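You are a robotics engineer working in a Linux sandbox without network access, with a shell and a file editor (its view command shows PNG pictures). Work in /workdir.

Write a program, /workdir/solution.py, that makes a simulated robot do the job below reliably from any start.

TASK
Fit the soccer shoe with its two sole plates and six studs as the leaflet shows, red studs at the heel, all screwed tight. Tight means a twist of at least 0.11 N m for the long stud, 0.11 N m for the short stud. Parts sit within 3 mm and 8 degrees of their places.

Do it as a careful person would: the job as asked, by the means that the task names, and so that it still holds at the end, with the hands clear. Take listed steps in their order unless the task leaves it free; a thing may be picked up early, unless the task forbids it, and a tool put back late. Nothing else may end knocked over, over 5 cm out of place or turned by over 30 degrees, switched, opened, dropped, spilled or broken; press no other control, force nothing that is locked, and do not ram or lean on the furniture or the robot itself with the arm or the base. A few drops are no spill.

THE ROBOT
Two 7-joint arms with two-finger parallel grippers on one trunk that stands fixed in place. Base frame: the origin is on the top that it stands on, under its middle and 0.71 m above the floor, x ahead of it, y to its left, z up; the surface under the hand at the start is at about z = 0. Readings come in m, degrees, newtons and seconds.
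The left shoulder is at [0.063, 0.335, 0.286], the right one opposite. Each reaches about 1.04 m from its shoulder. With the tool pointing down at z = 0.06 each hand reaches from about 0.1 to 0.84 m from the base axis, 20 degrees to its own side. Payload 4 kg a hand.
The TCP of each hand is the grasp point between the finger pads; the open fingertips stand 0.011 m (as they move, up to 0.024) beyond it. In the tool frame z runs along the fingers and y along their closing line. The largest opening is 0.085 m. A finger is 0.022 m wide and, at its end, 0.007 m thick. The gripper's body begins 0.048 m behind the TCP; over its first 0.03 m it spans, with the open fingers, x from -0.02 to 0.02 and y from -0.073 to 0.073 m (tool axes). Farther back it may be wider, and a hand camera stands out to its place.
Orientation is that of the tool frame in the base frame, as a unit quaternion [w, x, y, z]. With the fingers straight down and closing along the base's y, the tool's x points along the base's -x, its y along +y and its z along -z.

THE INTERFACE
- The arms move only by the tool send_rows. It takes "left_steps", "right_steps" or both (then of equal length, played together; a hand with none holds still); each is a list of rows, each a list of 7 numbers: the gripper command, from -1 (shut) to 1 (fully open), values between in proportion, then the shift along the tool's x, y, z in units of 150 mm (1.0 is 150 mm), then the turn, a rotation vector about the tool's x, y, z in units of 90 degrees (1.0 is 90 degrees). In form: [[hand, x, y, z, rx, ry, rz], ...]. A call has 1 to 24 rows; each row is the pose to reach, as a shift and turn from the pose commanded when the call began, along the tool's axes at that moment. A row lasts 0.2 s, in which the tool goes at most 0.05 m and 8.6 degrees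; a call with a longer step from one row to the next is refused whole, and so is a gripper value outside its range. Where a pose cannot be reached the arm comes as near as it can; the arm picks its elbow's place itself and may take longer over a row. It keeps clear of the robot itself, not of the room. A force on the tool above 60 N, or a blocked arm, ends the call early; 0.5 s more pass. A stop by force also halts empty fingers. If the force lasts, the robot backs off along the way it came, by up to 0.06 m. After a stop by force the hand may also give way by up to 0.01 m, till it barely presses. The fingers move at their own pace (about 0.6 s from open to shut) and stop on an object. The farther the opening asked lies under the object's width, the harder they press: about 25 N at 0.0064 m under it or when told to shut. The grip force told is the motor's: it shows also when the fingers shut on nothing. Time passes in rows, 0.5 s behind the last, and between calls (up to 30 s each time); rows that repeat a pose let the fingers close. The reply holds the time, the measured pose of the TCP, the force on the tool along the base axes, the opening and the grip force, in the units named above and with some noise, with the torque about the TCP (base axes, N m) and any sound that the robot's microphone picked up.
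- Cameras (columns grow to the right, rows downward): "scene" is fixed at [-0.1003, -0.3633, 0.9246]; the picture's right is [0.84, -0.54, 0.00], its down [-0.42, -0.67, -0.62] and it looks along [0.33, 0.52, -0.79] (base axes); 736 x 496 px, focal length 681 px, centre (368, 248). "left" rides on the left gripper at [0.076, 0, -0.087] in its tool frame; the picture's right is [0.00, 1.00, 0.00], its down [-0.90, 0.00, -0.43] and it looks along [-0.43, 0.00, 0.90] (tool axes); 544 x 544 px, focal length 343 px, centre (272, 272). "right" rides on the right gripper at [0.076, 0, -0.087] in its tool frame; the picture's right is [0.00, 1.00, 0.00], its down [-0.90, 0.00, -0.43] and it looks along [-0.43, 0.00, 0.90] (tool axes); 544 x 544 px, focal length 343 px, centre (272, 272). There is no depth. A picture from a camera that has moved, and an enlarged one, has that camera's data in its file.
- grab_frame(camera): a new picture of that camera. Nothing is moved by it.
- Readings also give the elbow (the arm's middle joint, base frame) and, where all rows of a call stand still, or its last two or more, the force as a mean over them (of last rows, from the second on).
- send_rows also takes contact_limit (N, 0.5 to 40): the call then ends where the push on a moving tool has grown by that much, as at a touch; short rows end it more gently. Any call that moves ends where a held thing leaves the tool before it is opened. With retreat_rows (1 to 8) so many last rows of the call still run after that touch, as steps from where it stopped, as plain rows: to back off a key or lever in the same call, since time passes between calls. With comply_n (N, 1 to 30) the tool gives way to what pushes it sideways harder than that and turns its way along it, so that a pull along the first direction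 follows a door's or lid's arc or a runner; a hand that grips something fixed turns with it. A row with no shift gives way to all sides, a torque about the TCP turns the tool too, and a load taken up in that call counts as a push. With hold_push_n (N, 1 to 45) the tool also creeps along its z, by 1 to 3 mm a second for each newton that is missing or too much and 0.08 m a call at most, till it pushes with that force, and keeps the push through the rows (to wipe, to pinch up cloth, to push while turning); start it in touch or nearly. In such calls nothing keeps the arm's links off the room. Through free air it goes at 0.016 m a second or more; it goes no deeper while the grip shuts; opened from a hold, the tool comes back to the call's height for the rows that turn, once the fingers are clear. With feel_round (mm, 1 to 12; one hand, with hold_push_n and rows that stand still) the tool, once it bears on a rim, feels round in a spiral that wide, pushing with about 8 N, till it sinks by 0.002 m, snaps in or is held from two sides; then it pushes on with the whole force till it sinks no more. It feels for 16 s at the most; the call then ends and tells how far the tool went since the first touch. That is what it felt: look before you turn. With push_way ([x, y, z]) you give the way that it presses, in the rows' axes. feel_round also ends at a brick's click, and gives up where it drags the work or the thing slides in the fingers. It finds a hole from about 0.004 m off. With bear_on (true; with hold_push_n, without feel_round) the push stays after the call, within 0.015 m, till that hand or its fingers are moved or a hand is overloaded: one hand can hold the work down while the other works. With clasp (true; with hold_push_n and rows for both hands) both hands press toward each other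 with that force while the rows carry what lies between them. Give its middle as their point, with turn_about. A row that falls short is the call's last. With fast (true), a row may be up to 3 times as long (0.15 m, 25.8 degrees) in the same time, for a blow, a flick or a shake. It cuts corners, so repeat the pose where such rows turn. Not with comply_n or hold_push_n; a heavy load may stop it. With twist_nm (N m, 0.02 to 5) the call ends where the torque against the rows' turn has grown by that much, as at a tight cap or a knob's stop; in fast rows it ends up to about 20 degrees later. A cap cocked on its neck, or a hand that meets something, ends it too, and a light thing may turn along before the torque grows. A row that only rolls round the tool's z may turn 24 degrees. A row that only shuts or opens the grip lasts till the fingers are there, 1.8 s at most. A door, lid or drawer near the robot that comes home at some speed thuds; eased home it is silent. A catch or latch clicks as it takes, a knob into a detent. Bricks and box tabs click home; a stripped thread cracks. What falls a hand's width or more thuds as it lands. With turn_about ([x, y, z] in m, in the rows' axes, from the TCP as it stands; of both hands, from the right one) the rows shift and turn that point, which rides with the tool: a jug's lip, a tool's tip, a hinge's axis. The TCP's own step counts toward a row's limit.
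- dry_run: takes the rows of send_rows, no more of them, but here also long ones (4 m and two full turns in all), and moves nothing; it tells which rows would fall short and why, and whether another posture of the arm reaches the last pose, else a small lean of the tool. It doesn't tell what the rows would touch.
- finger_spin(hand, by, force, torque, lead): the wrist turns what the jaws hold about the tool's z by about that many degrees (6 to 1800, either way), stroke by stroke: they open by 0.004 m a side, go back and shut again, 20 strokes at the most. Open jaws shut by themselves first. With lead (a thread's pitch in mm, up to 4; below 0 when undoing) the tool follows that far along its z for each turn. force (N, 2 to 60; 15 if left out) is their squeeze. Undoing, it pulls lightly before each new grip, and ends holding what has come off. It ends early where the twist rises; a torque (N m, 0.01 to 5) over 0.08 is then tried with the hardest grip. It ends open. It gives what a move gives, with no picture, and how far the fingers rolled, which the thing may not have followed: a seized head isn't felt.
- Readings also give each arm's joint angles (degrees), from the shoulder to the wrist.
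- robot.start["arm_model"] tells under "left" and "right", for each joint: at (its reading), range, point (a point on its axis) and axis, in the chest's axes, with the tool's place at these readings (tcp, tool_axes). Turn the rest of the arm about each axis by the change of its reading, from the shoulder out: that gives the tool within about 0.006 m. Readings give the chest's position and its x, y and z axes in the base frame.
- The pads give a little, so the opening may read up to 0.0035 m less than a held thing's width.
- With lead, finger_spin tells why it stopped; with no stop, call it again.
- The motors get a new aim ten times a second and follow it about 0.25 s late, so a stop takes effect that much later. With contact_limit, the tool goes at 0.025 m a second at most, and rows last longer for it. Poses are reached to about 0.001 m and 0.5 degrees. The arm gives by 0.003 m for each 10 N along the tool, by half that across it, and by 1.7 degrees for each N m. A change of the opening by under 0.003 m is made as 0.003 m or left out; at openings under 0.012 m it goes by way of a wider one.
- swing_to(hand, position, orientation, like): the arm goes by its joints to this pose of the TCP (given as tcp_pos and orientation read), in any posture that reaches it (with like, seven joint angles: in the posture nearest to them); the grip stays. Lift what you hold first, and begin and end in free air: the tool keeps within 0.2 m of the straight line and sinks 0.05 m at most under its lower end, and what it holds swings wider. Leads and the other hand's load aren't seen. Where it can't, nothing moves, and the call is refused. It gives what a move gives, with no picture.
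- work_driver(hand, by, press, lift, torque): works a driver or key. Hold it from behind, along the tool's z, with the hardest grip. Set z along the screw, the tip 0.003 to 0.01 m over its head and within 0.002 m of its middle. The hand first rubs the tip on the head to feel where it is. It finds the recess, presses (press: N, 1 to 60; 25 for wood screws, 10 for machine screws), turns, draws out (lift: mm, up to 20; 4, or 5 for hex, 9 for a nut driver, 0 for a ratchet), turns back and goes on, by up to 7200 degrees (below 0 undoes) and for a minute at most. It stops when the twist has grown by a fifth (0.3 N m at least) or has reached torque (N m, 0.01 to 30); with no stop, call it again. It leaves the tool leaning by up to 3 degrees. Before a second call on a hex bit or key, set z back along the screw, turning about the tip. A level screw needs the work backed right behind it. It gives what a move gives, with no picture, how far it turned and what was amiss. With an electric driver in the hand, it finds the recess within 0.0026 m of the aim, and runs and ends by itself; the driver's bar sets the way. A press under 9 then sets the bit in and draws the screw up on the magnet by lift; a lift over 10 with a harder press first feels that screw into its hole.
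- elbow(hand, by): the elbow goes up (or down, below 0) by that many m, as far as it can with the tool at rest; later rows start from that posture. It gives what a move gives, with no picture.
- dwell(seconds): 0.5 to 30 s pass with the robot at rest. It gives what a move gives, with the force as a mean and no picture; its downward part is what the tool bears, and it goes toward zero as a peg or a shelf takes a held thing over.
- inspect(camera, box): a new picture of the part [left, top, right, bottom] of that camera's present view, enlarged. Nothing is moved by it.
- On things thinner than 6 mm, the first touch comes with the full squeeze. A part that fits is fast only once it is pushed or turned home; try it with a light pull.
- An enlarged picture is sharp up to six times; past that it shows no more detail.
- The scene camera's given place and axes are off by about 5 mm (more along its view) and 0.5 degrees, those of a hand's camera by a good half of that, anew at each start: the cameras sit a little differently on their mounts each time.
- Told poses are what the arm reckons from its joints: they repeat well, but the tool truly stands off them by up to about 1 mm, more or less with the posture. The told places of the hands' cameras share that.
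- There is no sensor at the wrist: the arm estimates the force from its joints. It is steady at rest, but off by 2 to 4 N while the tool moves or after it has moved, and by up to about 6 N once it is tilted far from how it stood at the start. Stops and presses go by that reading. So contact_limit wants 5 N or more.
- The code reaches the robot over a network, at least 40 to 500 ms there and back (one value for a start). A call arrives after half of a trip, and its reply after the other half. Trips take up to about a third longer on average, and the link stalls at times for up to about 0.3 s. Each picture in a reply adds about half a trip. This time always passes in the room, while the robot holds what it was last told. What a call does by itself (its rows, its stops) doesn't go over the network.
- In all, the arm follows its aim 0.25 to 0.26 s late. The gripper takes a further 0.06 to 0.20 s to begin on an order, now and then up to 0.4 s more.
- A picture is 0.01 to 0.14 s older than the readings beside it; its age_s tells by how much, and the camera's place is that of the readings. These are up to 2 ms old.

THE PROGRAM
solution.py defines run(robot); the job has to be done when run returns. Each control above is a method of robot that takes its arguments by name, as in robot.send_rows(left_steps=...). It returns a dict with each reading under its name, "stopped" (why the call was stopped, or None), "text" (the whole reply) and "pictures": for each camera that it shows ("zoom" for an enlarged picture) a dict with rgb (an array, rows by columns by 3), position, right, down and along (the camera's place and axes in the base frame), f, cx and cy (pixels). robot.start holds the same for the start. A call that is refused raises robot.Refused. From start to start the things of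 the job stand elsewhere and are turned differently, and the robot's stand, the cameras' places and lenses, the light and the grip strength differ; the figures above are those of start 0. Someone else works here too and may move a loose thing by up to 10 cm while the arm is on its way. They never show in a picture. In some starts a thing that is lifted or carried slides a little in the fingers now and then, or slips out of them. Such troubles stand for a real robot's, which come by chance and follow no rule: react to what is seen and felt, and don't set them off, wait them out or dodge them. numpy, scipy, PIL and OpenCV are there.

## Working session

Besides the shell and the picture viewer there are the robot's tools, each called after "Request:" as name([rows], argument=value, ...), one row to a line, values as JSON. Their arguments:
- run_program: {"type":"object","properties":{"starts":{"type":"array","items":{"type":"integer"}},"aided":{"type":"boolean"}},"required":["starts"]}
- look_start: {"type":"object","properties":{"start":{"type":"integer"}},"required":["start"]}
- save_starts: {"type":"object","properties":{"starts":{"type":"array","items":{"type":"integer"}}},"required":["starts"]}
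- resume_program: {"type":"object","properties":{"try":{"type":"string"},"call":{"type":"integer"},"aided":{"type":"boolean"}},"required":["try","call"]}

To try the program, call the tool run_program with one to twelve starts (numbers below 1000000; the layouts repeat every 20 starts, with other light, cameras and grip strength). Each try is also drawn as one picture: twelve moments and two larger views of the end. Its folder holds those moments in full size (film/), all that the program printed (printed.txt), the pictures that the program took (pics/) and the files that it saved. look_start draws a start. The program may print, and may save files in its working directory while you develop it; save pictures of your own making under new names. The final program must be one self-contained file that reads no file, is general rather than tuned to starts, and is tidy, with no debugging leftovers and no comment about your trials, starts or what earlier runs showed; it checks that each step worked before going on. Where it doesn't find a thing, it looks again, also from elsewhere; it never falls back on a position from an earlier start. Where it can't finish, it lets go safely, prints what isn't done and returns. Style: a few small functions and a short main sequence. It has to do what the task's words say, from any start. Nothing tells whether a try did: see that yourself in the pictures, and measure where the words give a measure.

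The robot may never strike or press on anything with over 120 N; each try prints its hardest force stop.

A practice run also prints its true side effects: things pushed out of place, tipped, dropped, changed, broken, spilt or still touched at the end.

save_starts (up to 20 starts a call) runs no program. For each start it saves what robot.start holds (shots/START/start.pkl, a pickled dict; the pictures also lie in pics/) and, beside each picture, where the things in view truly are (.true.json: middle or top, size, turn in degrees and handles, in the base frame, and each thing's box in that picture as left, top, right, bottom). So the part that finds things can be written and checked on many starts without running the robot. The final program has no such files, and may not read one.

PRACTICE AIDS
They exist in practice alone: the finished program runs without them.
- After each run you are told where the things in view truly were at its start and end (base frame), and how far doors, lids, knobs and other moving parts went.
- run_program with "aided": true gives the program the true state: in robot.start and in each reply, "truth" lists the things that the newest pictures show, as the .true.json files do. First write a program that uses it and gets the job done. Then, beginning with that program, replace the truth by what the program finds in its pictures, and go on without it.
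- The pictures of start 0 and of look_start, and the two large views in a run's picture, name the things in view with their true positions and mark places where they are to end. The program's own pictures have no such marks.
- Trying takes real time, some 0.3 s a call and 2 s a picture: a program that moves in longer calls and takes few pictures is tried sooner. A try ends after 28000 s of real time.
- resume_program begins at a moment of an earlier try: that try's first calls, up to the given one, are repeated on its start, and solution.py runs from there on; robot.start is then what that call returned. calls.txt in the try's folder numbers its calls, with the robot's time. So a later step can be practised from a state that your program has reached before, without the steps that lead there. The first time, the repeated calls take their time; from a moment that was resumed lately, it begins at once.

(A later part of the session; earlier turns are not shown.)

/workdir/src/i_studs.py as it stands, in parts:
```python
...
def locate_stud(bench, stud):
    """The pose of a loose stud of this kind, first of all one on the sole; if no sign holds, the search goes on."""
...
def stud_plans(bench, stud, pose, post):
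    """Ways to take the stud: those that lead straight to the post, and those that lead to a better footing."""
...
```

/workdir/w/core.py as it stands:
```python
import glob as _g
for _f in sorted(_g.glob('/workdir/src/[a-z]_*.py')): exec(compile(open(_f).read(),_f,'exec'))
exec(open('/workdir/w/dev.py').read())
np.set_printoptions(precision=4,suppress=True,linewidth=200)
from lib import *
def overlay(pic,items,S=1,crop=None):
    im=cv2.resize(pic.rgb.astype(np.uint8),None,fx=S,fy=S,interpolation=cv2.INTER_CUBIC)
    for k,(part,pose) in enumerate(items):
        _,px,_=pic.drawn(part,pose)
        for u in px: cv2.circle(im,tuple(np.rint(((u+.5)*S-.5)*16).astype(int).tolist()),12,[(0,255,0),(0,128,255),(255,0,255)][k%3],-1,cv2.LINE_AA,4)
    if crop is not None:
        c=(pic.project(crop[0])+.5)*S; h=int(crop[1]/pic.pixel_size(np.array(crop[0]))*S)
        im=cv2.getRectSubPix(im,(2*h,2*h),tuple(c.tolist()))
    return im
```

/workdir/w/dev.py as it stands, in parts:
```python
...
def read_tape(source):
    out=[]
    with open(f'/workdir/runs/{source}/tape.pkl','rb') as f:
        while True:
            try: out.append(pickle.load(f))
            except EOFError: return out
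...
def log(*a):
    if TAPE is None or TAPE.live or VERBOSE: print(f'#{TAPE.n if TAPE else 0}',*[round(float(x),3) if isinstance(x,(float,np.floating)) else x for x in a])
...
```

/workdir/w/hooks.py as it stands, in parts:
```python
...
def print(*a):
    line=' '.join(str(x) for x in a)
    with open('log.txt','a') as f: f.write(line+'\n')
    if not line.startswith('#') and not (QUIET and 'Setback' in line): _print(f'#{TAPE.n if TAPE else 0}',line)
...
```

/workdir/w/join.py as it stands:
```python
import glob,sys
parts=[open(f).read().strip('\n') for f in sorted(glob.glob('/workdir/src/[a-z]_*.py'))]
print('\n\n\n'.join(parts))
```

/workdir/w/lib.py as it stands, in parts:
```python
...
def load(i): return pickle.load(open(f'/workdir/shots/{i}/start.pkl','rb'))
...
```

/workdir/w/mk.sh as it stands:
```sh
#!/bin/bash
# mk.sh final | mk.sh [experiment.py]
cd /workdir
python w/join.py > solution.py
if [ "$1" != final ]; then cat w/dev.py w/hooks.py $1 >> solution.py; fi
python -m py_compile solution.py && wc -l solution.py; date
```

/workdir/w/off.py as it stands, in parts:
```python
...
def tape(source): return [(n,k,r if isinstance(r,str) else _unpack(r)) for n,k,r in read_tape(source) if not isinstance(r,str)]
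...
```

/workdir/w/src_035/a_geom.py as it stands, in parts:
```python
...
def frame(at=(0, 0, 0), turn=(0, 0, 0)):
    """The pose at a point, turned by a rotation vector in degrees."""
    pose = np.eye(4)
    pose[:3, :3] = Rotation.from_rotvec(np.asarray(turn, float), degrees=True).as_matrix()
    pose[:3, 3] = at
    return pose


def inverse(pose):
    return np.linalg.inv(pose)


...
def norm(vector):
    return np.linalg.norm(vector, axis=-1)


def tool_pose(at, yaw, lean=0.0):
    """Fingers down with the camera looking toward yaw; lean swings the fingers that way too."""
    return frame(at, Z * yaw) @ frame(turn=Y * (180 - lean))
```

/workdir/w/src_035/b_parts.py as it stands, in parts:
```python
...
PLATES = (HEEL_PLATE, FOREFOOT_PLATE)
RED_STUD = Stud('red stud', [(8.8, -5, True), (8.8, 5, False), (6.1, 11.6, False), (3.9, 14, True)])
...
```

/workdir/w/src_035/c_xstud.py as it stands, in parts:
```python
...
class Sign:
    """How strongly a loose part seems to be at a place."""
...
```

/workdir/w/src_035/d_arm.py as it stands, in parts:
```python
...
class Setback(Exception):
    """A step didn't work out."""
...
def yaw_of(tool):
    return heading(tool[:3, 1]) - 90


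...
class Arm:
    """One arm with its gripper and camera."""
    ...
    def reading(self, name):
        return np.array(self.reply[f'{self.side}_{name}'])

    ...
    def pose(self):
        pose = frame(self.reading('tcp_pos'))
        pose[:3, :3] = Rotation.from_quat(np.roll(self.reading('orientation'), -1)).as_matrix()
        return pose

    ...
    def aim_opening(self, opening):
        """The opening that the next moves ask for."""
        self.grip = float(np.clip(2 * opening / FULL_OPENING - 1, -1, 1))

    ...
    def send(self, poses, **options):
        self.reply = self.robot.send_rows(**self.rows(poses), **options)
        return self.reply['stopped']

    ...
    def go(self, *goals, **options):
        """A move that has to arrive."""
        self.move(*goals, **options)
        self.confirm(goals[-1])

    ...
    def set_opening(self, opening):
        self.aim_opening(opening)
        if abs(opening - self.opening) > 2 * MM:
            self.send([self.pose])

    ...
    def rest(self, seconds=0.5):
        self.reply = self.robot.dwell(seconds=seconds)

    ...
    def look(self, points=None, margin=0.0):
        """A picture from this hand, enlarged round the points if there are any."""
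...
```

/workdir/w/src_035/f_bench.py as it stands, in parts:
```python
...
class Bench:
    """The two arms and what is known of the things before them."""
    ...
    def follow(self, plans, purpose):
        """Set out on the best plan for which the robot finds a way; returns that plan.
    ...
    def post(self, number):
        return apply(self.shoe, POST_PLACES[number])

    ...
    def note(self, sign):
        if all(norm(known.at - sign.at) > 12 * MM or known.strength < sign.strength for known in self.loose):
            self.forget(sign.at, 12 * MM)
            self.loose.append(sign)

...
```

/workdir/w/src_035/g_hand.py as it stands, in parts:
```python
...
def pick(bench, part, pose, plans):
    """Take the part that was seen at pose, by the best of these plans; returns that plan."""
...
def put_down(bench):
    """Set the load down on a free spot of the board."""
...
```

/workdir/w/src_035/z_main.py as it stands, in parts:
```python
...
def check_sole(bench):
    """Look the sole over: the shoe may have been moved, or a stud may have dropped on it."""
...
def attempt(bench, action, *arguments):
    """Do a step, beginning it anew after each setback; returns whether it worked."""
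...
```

Request:
resume_program(try="035_start60", call=174, aided=true)

```text
start 60: the program ran to its end; ended at 750 s after 37 calls; force stops 0; side effects: none; picture: runs/036_start60/film.png
truly, at the start (base frame, m): heel plate middle [0.353, 0.33, 0.013], turned -14.0 degrees; clamped soccer shoe middle [0.342, 0.1, 0.086], turned -90.0 degrees; forefoot plate middle [0.305, -0.126, 0.013], turned -81.0 degrees; long stud middle [0.194, 0.204, 0.016], turned -115.0 degrees; long stud middle [0.125, -0.017, 0.01], turned 16.0 degrees; short stud middle [0.241, 0.239, 0.013], turned 10.0 degrees; short stud middle [0.179, 0.133, 0.013], turned -53.0 degrees; short stud middle [0.161, 0.063, 0.007], turned 4.0 degrees; short stud middle [0.221, -0.083, 0.013], turned -177.0 degrees; stud leaflet middle [0.561, 0.347, 0.264], turned -89.0 degrees; front short carton flap middle [0.525, -0.171, 0.145], turned to -0.0 degrees (shut 0.0, open 160.0); cream work board middle [0.302, 0.1, 0.003], turned -90.0 degrees; left long carton flap middle [0.678, -0.097, 0.15], turned to 0.0 degrees (shut 0.0, open 160.0); packing tape middle [0.681, -0.163, 0.147], its own corners [[0.457, -0.138, 0.106], [0.461, -0.21, 0.106], [0.905, -0.189, 0.106], [0.901, -0.117, 0.106]], 90% lying open; shoe box lid middle [0.627, 0.337, 0.125], turned to -0.0 degrees (shut 0.0, open 165.0)
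truly, at the end (base frame, m): heel plate middle [0.343, 0.198, 0.163], turned -90.0 degrees; clamped soccer shoe middle [0.342, 0.1, 0.086], turned -90.0 degrees; forefoot plate middle [0.342, 0.066, 0.163], turned -90.0 degrees; long stud middle [0.248, 0.198, 0.016], turned -111.0 degrees; long stud middle [0.323, 0.212, 0.169], turned -15.0 degrees; short stud middle [0.241, 0.239, 0.013], turned 10.0 degrees; short stud middle [0.179, 0.133, 0.013], turned -53.0 degrees; short stud middle [0.161, 0.063, 0.007], turned 4.0 degrees; short stud middle [0.221, -0.083, 0.013], turned -177.0 degrees; cream work board middle [0.302, 0.1, 0.003], turned -90.0 degrees; stud leaflet middle [0.561, 0.347, 0.264], turned -89.0 degrees; shoe box lid middle [0.627, 0.337, 0.125], turned to -0.0 degrees (shut 0.0, open 165.0); shoe box middle [0.627, 0.352, 0.064], turned -87.0 degrees; red t-shirt middle [0.224, 0.779, 0.04], its own corners (two of the hem, then the upper outer ends) [[0.305, 0.734, 0.006], [0.137, 0.709, 0.016], [0.16, 0.766, 0.005], [0.26, 0.779, 0.005]], the middle of its top edge [0.137, 0.839, 0.01], 19% lying open
truly, parts that move: front short carton flap turns from 0 (shut) to 160 (open) degrees: -0 at the start, -0 to -0 on the way, -0 at the end; left long carton flap turns from 0 (shut) to 160 (open) degrees: 0 at the start, 0 to 0 on the way, 0 at the end; shoe box lid turns from 0 (shut) to 165 (open) degrees: -0 at the start, -0 to -0 on the way, -0 at the end; right long carton flap turns from 0 (shut) to 160 (open) degrees: 0 at the start, 0 to 0 on the way, 0 at the end
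#1 right [0.3211 0.2119 0.1864] [{'name': 'long stud', 'centre': [0.322, 0.212, 0.174], 'yaw': 95.0, 'tilt': 0, 'foot_top_z': [0.164, 0.183]}]
#4 0 0.17 960.0 419.5 ['fingers rolled: 960.0', 'strokes: 6'] [([0.322, 0.212, 0.172], -146.0)]
#7 1 0.17 1850.0 490.1 ['fingers rolled: 890.0', 'strokes: 6'] [([0.322, 0.212, 0.17], 43.0)]
#10 2 0.17 1906.0 514.3 ['fingers rolled: 56.0', 'strokes: 2', 'stopped: the twist at the wrist rose to the torque asked for'] [([0.322, 0.212, 0.169], -12.0)]
#13 3 0.17 2264.0 581.5 ['fingers rolled: 358.0', 'strokes: 8', 'stopped: the twist at the wrist rose to the torque asked for'] [([0.322, 0.212, 0.169], -13.0)]
#16 4 0.17 2411.0 600.5 ['fingers rolled: 147.0', 'strokes: 3', 'stopped: the twist at the wrist rose to the torque asked for'] [([0.322, 0.212, 0.169], -13.0)]
#19 5 0.17 2611.0 630.2 ['fingers rolled: 200.0', 'strokes: 4'] [([0.322, 0.212, 0.169], -14.0)]
#22 6 0.17 2613.0 642.4 ['fingers rolled: 2.0', 'strokes: 2', 'stopped: the twist at the wrist rose to the torque asked for'] [([0.322, 0.212, 0.169], -14.0)]
#25 7 0.17 2813.0 678.7 ['fingers rolled: 200.0', 'strokes: 6'] [([0.323, 0.212, 0.169], -14.0)]
#28 8 0.14 2825.0 691.3 ['fingers rolled: 12.0', 'strokes: 2', 'stopped: the twist at the wrist rose to the torque asked for'] [([0.322, 0.212, 0.169], -14.0)]
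#31 9 0.14 2869.0 705.7 ['fingers rolled: 44.0', 'strokes: 2', 'stopped: the twist at the wrist rose to the torque asked for'] [([0.323, 0.212, 0.169], -15.0)]
#34 10 0.14 3069.0 727.5 ['fingers rolled: 200.0', 'strokes: 2'] [([0.323, 0.212, 0.169], -15.0)]
#37 11 0.14 3091.0 749.6 ['fingers rolled: 22.0', 'strokes: 2', 'stopped: the twist at the wrist rose to the torque asked for'] [([0.323, 0.212, 0.169], -15.0)]
```

```bash
cd /workdir/w; cat > t52.py <<'E'
from core import *
import glob,os,re
seen={}
for f in sorted(glob.glob('/workdir/runs/*/tape.pkl')):
    run=f.split('/')[3]; st=int(run.split('start')[1].split('_')[0])
    try: T=read_tape(run)
    except Exception as e: continue
    g={s:[r[s+'_gripper_force'] for n,k,r in T if not isinstance(r,str) and s+'_gripper_force' in r and r[s+'_gripper_force']>5] for s in ('left','right')}
    sp=[(int(r['fingers rolled']),'S' if r['stopped'] else '') for n,k,r in T if n=='finger_spin' and not isinstance(r,str)]
    if (st not in seen and (g['left'] or g['right'])) or len(sp)>8:
        seen[st]=1
        print(run,{s[0]:(float(np.median(v)) if v else None) for s,v in g.items()},' '.join(f'{a}{b}' for a,b in sp[:26]))
E
python t52.py | cut -c1-220
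```

```text
010_start0 {'l': 24.8, 'r': None} 
010_start19 {'l': 40.8, 'r': None} 
016_start13 {'l': 29.8, 'r': 29.8} 950 890 71S 2S 830 900 157S 2S 970 890 45S 2S 960 900 48S 2S 800 900 193S 2S 970 900 45S 2S
017_start0 {'l': 24.8, 'r': 24.7} 717S 23S 120 120 120 120 120 120 120 120 -20 -90 326S 2S 1S
018_start0 {'l': 24.8, 'r': 24.7} 714 770 373S 0S -2S -1S 2S -1S -1S -1S 2S -1S 0S -15
019_start0 {'l': 24.9, 'r': 24.8} 960 890 45S 2S 950 890 55S 1S 800 900 233S 2S 970 900 45S 2S 810 720 373S 2S 800 900 233S 2S
019_start10 {'l': 30.9, 'r': 30.8} 960 816 71S 2S 770 890 259S 2S 800 900 157S 1S 970 900 55S 2S 810 900 193S 2S 800 900 193S 2S
019_start11 {'l': 41.7, 'r': 41.8} 970 900 21S 2S 820 720 336S 2S 800 900 193S 2S 810 900 157S 2S 810 900 157S 2S 800 900 193S 1S
019_start15 {'l': None, 'r': 29.8} 
019_start17 {'l': 43.9, 'r': 43.8} 970 900 31S 11S 970 900 55S 1S 810 900 143S 11S 980 900 31S 11S 820 720 327S 1S 820 720 322S 17S
019_start19 {'l': 40.95, 'r': 40.8} 960 900 55S 2S 960 890 55S 2S 800 776 285S 2S 810 900 193S 2S 810 900 193S 2S 810 900 157S 2S
019_start2 {'l': 34.8, 'r': 34.8} 970 900 11S 2S 820 900 193S 2S 810 900 193S 2S 980 900 21S 2S 820 720 327S 2S 810 900 193S 2S
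019_start5 {'l': 26.8, 'r': 26.85} 830 900 193S 2S 820 900 193S 1S 810 900 193S 2S 980 900 12S 2S 820 720 361S 2S 820 720 373S 1S
019_start7 {'l': 33.8, 'r': None} 
019_start8 {'l': 40.45, 'r': None} 
020_start1 {'l': 37.8, 'r': 37.8} 907 830 133S 2S 830 900 157S 2S 820 900 193S 2S 970 900 45S 2S 810 720 373S 2S 800 900 232S 2S
020_start12 {'l': 28.8, 'r': 28.8} 960 890 56S 2S 856 980 21S 2S 970 900 45S 2S 800 900 193S 2S 970 900 45S 2S 810 720 373S 2S
020_start14 {'l': 38.8, 'r': 38.8} 820 900 158S 2S 810 900 181S 2S 980 900 11S 2S 980 900 21S 2S 970 900 61S 1S 820 720 327S 2S
020_start16 {'l': 29.7, 'r': 29.9} 830 900 143S 2S 970 900 55S 2S 820 860 195S 2S 810 900 181S 1S 800 720 373S 2S 820 720 373S 2S
020_start3 {'l': 43.9, 'r': 43.8} 820 900 193S 2S 820 890 193S 2S 980 900 55S 2S 810 900 193S 2S 830 720 335S 2S 820 720 335S 2S
020_start4 {'l': 37.8, 'r': 30.45} 
020_start6 {'l': 32.8, 'r': 32.8} 830 900 157S 2S 820 900 181S 2S 810 900 193S 2S 980 900 45S 2S 980 900 22S 2S 830 900 157S 2S
020_start7 {'l': 33.8, 'r': 33.8} 960 890 45S 2S 950 697 213S 2S 816 930 157S 2S 729 810 284S 2S 810 720 373S 2S 800 900 193S 1S
020_start9 {'l': 22.8, 'r': 22.8} 830 900 193S 2S 960 890 71S 2S 820 900 181S 2S 990 900 45S 2S 820 720 373S 2S 810 720 373S 2S
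033_start32 {'l': 30.7, 'r': 30.8} 
033_start33 {'l': 27.7, 'r': 27.9} 
033_start34 {'l': 21.8, 'r': 21.9} 
033_start35 {'l': 35.8, 'r': 35.7} 
033_start36 {'l': 22.8, 'r': 22.8} 
033_start38 {'l': 42.9, 'r': 42.8} 
033_start39 {'l': 29.8, 'r': 29.8} 
033_start53 {'l': 30.8, 'r': 30.8} 
033_start54 {'l': 42.8, 'r': 42.8} 
033_start55 {'l': 32.8, 'r': 32.8} 
036_start60 {'l': None, 'r': None} 960 890 56S 358S 147S 200 2S 200 12S 44S 200 22S
```

```bash
cd /workdir; cat > w/e13.py <<'E'

def _run(robot):
    arms=[Arm.__new__(Arm) for _ in range(2)]
    for a,s in zip(arms,('left','right')):
        a.robot,a.side,a.reply,a.load=robot,s,robot.start,None; a.aim_opening(a.opening)
    arm=min(arms,key=lambda a:a.pose[2,3]); grasp=arm.pose[:3,3].copy()
    def stud():
        T=robot.grab_frame(camera=arm.side)['truth']
        return min((t for t in T if ' stud' in t['name']),key=lambda t:norm(np.array(t['centre'])-grasp))
    def spin(**k):
        arm.go(tool_pose(grasp, yaw_of(arm.pose)), contact_limit=8)
        arm.spin(**k); grasp[:2]=arm.pose[:2,3]
        print(k,arm.reply['fingers rolled'],arm.reply.get('strokes'),(arm.reply['stopped'] or '')[:30],stud()['yaw'])
    for tq in (0.06,0.09,0.11,0.13,0.15,0.17,0.17): spin(by=450 if tq<0.1 else 200,torque=tq,lead=0.1)
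    for sense,n in ((1,14),(-1,14)):
        arm.go(tool_pose(grasp, yaw_of(arm.pose))); arm.rest(); t0=arm.reading('wrist_torque')[2]
        arm.set_opening(0); out=[]
        for k in range(n):
            goal=arm.pose@frame(turn=Z*sense*2.5); arm.send([goal,goal]); out.append(round(float(arm.reading('wrist_torque')[2]-t0),3))
        print('sense',sense,'grip',arm.reading('gripper_force'),'t0',t0,out); arm.set_opening(0.028); print(stud()['yaw'])
E
w/mk.sh w/e13.py
```

```text
1864 solution.py
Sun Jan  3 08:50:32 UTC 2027
```

Request:
resume_program(try="035_start60", call=178, aided=true)

```text
start 60: the program ran to its end; ended at 647 s after 59 calls; force stops 0; side effects: none; picture: runs/037_start60/film.png
truly, at the start (base frame, m): heel plate middle [0.353, 0.33, 0.013], turned -14.0 degrees; clamped soccer shoe middle [0.342, 0.1, 0.086], turned -90.0 degrees; forefoot plate middle [0.305, -0.126, 0.013], turned -81.0 degrees; long stud middle [0.194, 0.204, 0.016], turned -115.0 degrees; long stud middle [0.125, -0.017, 0.01], turned 16.0 degrees; short stud middle [0.241, 0.239, 0.013], turned 10.0 degrees; short stud middle [0.179, 0.133, 0.013], turned -53.0 degrees; short stud middle [0.161, 0.063, 0.007], turned 4.0 degrees; short stud middle [0.221, -0.083, 0.013], turned -177.0 degrees; stud leaflet middle [0.561, 0.347, 0.264], turned -89.0 degrees; front short carton flap middle [0.525, -0.171, 0.145], turned to -0.0 degrees (shut 0.0, open 160.0); cream work board middle [0.302, 0.1, 0.003], turned -90.0 degrees; left long carton flap middle [0.678, -0.097, 0.15], turned to 0.0 degrees (shut 0.0, open 160.0); packing tape middle [0.681, -0.163, 0.147], its own corners [[0.457, -0.138, 0.106], [0.461, -0.21, 0.106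], [0.905, -0.189, 0.106], [0.901, -0.117, 0.106]], 90% lying open; shoe box lid middle [0.627, 0.337, 0.125], turned to -0.0 degrees (shut 0.0, open 165.0)
truly, at the end (base frame, m): heel plate middle [0.342, 0.198, 0.163], turned -90.0 degrees; clamped soccer shoe middle [0.342, 0.1, 0.086], turned -90.0 degrees; forefoot plate middle [0.342, 0.066, 0.163], turned -90.0 degrees; long stud middle [0.248, 0.198, 0.016], turned -111.0 degrees; long stud middle [0.322, 0.212, 0.169], turned -12.0 degrees; short stud middle [0.241, 0.239, 0.013], turned 10.0 degrees; short stud middle [0.161, 0.063, 0.007], turned 4.0 degrees; short stud middle [0.221, -0.083, 0.013], turned -177.0 degrees; cream work board middle [0.302, 0.1, 0.003], turned -90.0 degrees; stud leaflet middle [0.561, 0.347, 0.264], turned -89.0 degrees; shoe box lid middle [0.627, 0.337, 0.125], turned to -0.0 degrees (shut 0.0, open 165.0); shoe box middle [0.627, 0.352, 0.064], turned -87.0 degrees; red t-shirt middle [0.224, 0.779, 0.04], its own corners (two of the hem, then the upper outer ends) [[0.305, 0.734, 0.006], [0.137, 0.709, 0.016], [0.16, 0.766, 0.005], [0.26, 0.779, 0.005]], the middle of its top edge [0.137, 0.839, 0.01], 19% lying open
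truly, parts that move: front short carton flap turns from 0 (shut) to 160 (open) degrees: -0 at the start, -0 to -0 on the way, -0 at the end; left long carton flap turns from 0 (shut) to 160 (open) degrees: 0 at the start, 0 to 0 on the way, 0 at the end; shoe box lid turns from 0 (shut) to 165 (open) degrees: -0 at the start, -0 to -0 on the way, -0 at the end
#3 {'by': 450, 'torque': 0.06, 'lead': 0.1} 31.0 2 the twist at the wrist rose to 7.0
#6 {'by': 450, 'torque': 0.09, 'lead': 0.1} 12.0 2 the twist at the wrist rose to -2.0
#9 {'by': 200, 'torque': 0.11, 'lead': 0.1} 2.0 2 the twist at the wrist rose to -5.0
#12 {'by': 200, 'torque': 0.13, 'lead': 0.1} 2.0 2 the twist at the wrist rose to -10.0
#15 {'by': 200, 'torque': 0.15, 'lead': 0.1} 2.0 2 the twist at the wrist rose to -11.0
#18 {'by': 200, 'torque': 0.17, 'lead': 0.1} 200.0 5  -12.0
#21 {'by': 200, 'torque': 0.17, 'lead': 0.1} 11.0 2 the twist at the wrist rose to -12.0
#38 sense 1 grip 19.6 t0 0.21 [0.13, -0.01, -0.03, 0.07, 0.02, 0.03, 0.08, 0.07, -0.07, -0.28, -0.23, -0.31, -0.32, -0.28]
#40 -12.0
#57 sense -1 grip 19.7 t0 0.05 [-0.03, -0.02, -0.04, -0.06, -0.19, -0.14, -0.23, -0.03, 0.08, 0.08, 0.04, 0.03, 0.14, 0.02]
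#59 -12.0
```

Request:
save_starts(starts=[42])

```text
shots/42: start.pkl, pics/000_scene.true.json, pics/000_right.true.json, pics/000_left.true.json
```

```bash
cd /workdir; sed -n 381,387p runs/034_start42/calls.txt; cat > w/e14.py <<'E'

def _run(robot):
    now=robot.start; robot.start=pickle.load(open('/workdir/shots/42/start.pkl','rb'))
    bench=Bench(robot); L=pickle.load(open('/workdir/runs/034_start42/log.pkl','rb'))
    for arm in bench.arms:
        arm.rest(); arm.aim_opening(arm.opening); arm.mount=inverse(arm.pose)@arm.look().told
        arm.correction=[e['corr'] for e in L if e['side']==arm.side][-1]
    bench.arm=min(bench.arms,key=lambda a:a.pose[2,3])
    bench.shoe=frame((0.342,0,0.1556),Z*-90); bench.shoe_by_arm=dict.fromkeys(bench.arms,bench.shoe)
    bench.board=frame((0.302,0,0),Z*-90); bench.fitted=list(PLATES)
    bench.note(Sign(3,RED_STUD,np.array([0.468,0.1495,0.009])))
    def fetch(bench):
        pose=locate_stud(bench,RED_STUD); pick(bench,RED_STUD,pose,stud_plans(bench,RED_STUD,pose,bench.post(0))); put_down(bench)
    print('RESULT',attempt(bench,fetch)); attempt(bench,stand_back)
QUIET=True
E
w/mk.sh w/e14.py
```

```text
381 861.6 s send_rows
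382 862.9 s send_rows
383 866.8 s dwell
384 868.5 s send_rows
385 871.4 s send_rows
386 875.2 s swing_to
387 875.6 s grab_frame
1859 solution.py
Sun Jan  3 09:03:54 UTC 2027
```

Request:
resume_program(try="034_start42", call=383, aided=true)

```text
start 42: the program ran to its end; ended at 970 s after 46 calls; force stops 0; side effects: none; picture: runs/039_start42/film.png
truly, at the start (base frame, m): heel plate middle [0.337, 0.215, 0.013], turned -90.0 degrees; clamped soccer shoe middle [0.342, 0.0, 0.086], turned -90.0 degrees; forefoot plate middle [0.311, -0.222, 0.013], turned 176.0 degrees; long stud middle [0.163, 0.132, 0.01], turned -146.0 degrees; long stud middle [0.156, -0.153, 0.008], turned -77.0 degrees; short stud middle [0.19, 0.189, 0.013], turned -19.0 degrees; short stud middle [0.232, 0.03, 0.013], turned -90.0 degrees; short stud middle [0.183, -0.033, 0.013], turned -156.0 degrees; short stud middle [0.216, -0.089, 0.013], turned 116.0 degrees; front short carton flap middle [0.525, -0.271, 0.145], turned to -0.0 degrees (shut 0.0, open 160.0); stud leaflet middle [0.585, 0.258, 0.264], turned -95.0 degrees; cream work board middle [0.302, 0.0, 0.003], turned -90.0 degrees; left long carton flap middle [0.678, -0.197, 0.15], turned to 0.0 degrees (shut 0.0, open 160.0); shoe box lid middle [0.65, 0.242, 0.125], turned to -0.0 degrees (shut 0.0, open 165.0); packing tape middle [0.681, -0.263, 0.147], its own corners [[0.457, -0.238, 0.106], [0.461, -0.31, 0.106], [0.905, -0.289, 0.106], [0.901, -0.217, 0.106]], 90% lying open
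truly, at the end (base frame, m): heel plate middle [0.342, 0.098, 0.163], turned -90.0 degrees; clamped soccer shoe middle [0.342, 0.0, 0.086], turned -90.0 degrees; forefoot plate middle [0.342, -0.034, 0.163], turned -90.0 degrees; long stud middle [0.21, 0.124, 0.016], turned 175.0 degrees; long stud middle [0.407, 0.151, 0.014], turned 86.0 degrees; short stud middle [0.19, 0.189, 0.013], turned -19.0 degrees; short stud middle [0.232, 0.03, 0.013], turned -90.0 degrees; short stud middle [0.183, -0.033, 0.013], turned -156.0 degrees; short stud middle [0.216, -0.089, 0.013], turned 116.0 degrees; red t-shirt middle [0.224, 0.679, 0.04], its own corners (two of the hem, then the upper outer ends) [[0.305, 0.634, 0.006], [0.137, 0.609, 0.016], [0.16, 0.666, 0.005], [0.26, 0.679, 0.005]], the middle of its top edge [0.137, 0.739, 0.01], 19% lying open; stud leaflet middle [0.585, 0.258, 0.264], turned -95.0 degrees
truly, parts that move: front short carton flap turns from 0 (shut) to 160 (open) degrees: -0 at the start, -0 to -0 on the way, -0 at the end; left long carton flap turns from 0 (shut) to 160 (open) degrees: 0 at the start, 0 to 0 on the way, -0 at the end; shoe box lid turns from 0 (shut) to 165 (open) degrees: -0 at the start, -0 to -0 on the way, -0 at the end; right long carton flap turns from 0 (shut) to 160 (open) degrees: 0 at the start, 0 to 0 on the way, 0 at the end
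#42 RESULT True
```

```bash
cd /workdir; python - <<'E'
s=open('w/e14.py').read()
s=s.replace("        pose=locate_stud(bench,RED_STUD); pick(bench,RED_STUD,pose,stud_plans(bench,RED_STUD,pose,bench.post(0))); put_down(bench)\n",
"""        pose=[e['fit'][1] for e in L if 'fit' in e and e['tag']=='two_views' and e['call']<=421][-1]
        plan=bench.follow(stud_plans(bench,RED_STUD,pose,bench.post(0)),'grip'); log('ARRIVED',pose[:3,3]); raise Setback('again')
""")
s+="def check_sole(bench): pass\n"
open('w/e15.py','w').write(s)
E
w/mk.sh w/e15.py
```

```text
1861 solution.py
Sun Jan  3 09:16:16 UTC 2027
```

Request:
resume_program(try="034_start42", call=383, aided=true)

```text
start 42: the program ran to its end; ended at 1282 s after 90 calls; force stops 0; side effects: none; picture: runs/040_start42/film.png
truly, at the start (base frame, m): heel plate middle [0.337, 0.215, 0.013], turned -90.0 degrees; clamped soccer shoe middle [0.342, 0.0, 0.086], turned -90.0 degrees; forefoot plate middle [0.311, -0.222, 0.013], turned 176.0 degrees; long stud middle [0.163, 0.132, 0.01], turned -146.0 degrees; long stud middle [0.156, -0.153, 0.008], turned -77.0 degrees; short stud middle [0.19, 0.189, 0.013], turned -19.0 degrees; short stud middle [0.232, 0.03, 0.013], turned -90.0 degrees; short stud middle [0.183, -0.033, 0.013], turned -156.0 degrees; short stud middle [0.216, -0.089, 0.013], turned 116.0 degrees; front short carton flap middle [0.525, -0.271, 0.145], turned to -0.0 degrees (shut 0.0, open 160.0); stud leaflet middle [0.585, 0.258, 0.264], turned -95.0 degrees; cream work board middle [0.302, 0.0, 0.003], turned -90.0 degrees; left long carton flap middle [0.678, -0.197, 0.15], turned to 0.0 degrees (shut 0.0, open 160.0); shoe box lid middle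 [0.65, 0.242, 0.125], turned to -0.0 degrees (shut 0.0, open 165.0); packing tape middle [0.681, -0.263, 0.147], its own corners [[0.457, -0.238, 0.106], [0.461, -0.31, 0.106], [0.905, -0.289, 0.106], [0.901, -0.217, 0.106]], 90% lying open
truly, at the end (base frame, m): heel plate middle [0.342, 0.098, 0.163], turned -90.0 degrees; clamped soccer shoe middle [0.342, 0.0, 0.086], turned -90.0 degrees; forefoot plate middle [0.342, -0.034, 0.163], turned -90.0 degrees; long stud middle [0.163, 0.132, 0.01], turned -146.0 degrees; long stud middle [0.407, 0.151, 0.014], turned 86.0 degrees; short stud middle [0.19, 0.189, 0.013], turned -19.0 degrees; short stud middle [0.232, 0.03, 0.013], turned -90.0 degrees; short stud middle [0.183, -0.033, 0.013], turned -156.0 degrees; short stud middle [0.216, -0.089, 0.013], turned 116.0 degrees; red t-shirt middle [0.224, 0.679, 0.04], its own corners (two of the hem, then the upper outer ends) [[0.305, 0.634, 0.006], [0.137, 0.609, 0.016], [0.16, 0.666, 0.005], [0.26, 0.679, 0.005]], the middle of its top edge [0.137, 0.739, 0.01], 19% lying open; stud leaflet middle [0.604, 0.261, 0.264], turned -94.0 degrees
truly, parts that move: front short carton flap turns from 0 (shut) to 160 (open) degrees: -0 at the start, -0 to -0 on the way, -0 at the end; left long carton flap turns from 0 (shut) to 160 (open) degrees: 0 at the start, 0 to 0 on the way, -0 at the end; shoe box lid turns from 0 (shut) to 165 (open) degrees: -0 at the start, -0 to -0 on the way, -0 at the end; right long carton flap turns from 0 (shut) to 160 (open) degrees: 0 at the start, 0 to 0 on the way, 0 at the end
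#86 RESULT False
```

```bash
cd /workdir; cut -c1-190 runs/040_start42/log.txt; cp w/final_035.py solution.py; cmp solution.py runs/035_start72/solution.py && echo "restored: identical to run 035"; python w/tidy.py; grep -nE "open\(|pickle|truth|start [0-9]|debug|TODO" solution.py; grep -n "print(" solution.py; grep -n "#" solution.py
```

```text
#7 [887.0] travel r p=[457.9 156.1 153.2] F=[-0.7, -2.0, 3.0] w=28.1 q7=94.4 stopped in row 3 (right hand): the force on the tool changed by as much as was asked; the commanded pose now l 
Setback: the right hand did not get to [0.46 0.15 0.06]
#15 [921.3] travel l p=[457.  154.9 153.7] F=[-1.5, -1.0, 1.6] w=28.1 q7=142.0 stopped in row 3 (left hand): the force on the tool changed by as much as was asked; the commanded pose now li 
Setback: the left hand did not get to [0.46 0.15 0.06]
#22 [951.9] travel l p=[439.7 201.4 110.9] F=[-3.2, 1.2, -2.0] w=28.4 q7=130.6 stopped in row 4 (left hand): the force on the tool changed by as much as was asked; the commanded pose now li 
Setback: the left hand did not get to [0.44 0.2  0.06]
#29 [980.9] travel l p=[443.8 191.  119.9] F=[-5.4, 0.8, -2.4] w=29.0 q7=157.2 stopped in row 4 (left hand): the force on the tool changed by as much as was asked; the commanded pose now li 
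Setback: the left hand did not get to [0.45 0.19 0.06]
#35 [1013.9] travel l p=[443.7 189.2 112.8] F=[-4.8, -0.9, -0.2] w=28.7 q7=-19.4 stopped in row 4 (left hand): the force on the tool changed by as much as was asked; the commanded pose now l
Setback: the left hand did not get to [0.45 0.19 0.06]
#42 [1052.2] travel l p=[456.3 155.7  64.4] F=[-5.6, -0.8, 2.6] w=27.7 q7=126.8  
#42 plan grip -59.2 left False [457.4 154.9  62.9] yaw -24 lean 12
#42 ARRIVED [0.468  0.1502 0.0084]
Setback: again
#50 [1089.0] travel r p=[457.  155.7  63.4] F=[-1.8, -1.3, 2.3] w=28.1 q7=91.8  
#50 plan grip -59.3 right False [457.4 154.9  62.9] yaw -24 lean 12
#50 ARRIVED [0.468  0.1502 0.0084]
Setback: again
#58 [1127.0] travel l p=[441.2 202.2  60.6] F=[-0.9, -0.4, -2.4] w=28.4 q7=175.2  
#58 plan grip -78.7 left False [440.4 201.6  60.5] yaw -246 lean -52
#58 ARRIVED [0.468  0.1502 0.0084]
Setback: again
#65 [1158.7] travel l p=[444.6 189.5  62.6] F=[-4.6, -0.8, 0.4] w=28.7 q7=175.8  
#65 plan grip -79.8 left False [446.  189.3  62. ] yaw -246 lean -44
#65 ARRIVED [0.468  0.1502 0.0084]
Setback: again
#71 [1194.8] travel l p=[445.2 189.2  62.1] F=[-1.8, 0.0, -1.0] w=28.7 q7=-5.4  
#71 plan grip -81.1 left False [446.  189.3  62. ] yaw -66 lean 44
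#71 ARRIVED [0.468  0.1502 0.0084]
Setback: again
#78 [1233.3] travel l p=[457.1 154.9  62.9] F=[-0.7, 0.0, 0.3] w=27.7 q7=128.4  
#78 plan grip -89.2 left False [457.4 154.9  62.9] yaw -24 lean 12
#78 ARRIVED [0.468  0.1502 0.0084]
Setback: again
#86 [1269.6] travel r p=[459.  154.8  63.1] F=[-1.1, -0.9, 1.9] w=28.1 q7=92.0  
#86 plan grip -89.3 right False [457.4 154.9  62.9] yaw -24 lean 12
#86 ARRIVED [0.468  0.1502 0.0084]
Setback: again
#86 ==== [1269.6] fetch [] False
RESULT False
#90 ==== [1281.7] stand_back [] True
restored: identical to run 035
long outline 25
1702:            print(f'Setback: {setback}')
1715:    print('Not done: ' + ', '.join(step[0] for step in steps) if steps else 'The shoe is fitted.')
23:# ---------------------------------------------------------------- poses
80:# ---------------------------------------------------------------- the parts
212:# ---------------------------------------------------------------- pictures
385:# ---------------------------------------------------------------- finding the parts
564:# ---------------------------------------------------------------- the arms
808:# ---------------------------------------------------------------- room for the hand
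877:# ---------------------------------------------------------------- the bench
1107:# ---------------------------------------------------------------- taking and leaving
1293:# ---------------------------------------------------------------- the plates
1483:# ---------------------------------------------------------------- the studs
1666:# ---------------------------------------------------------------- the job
```

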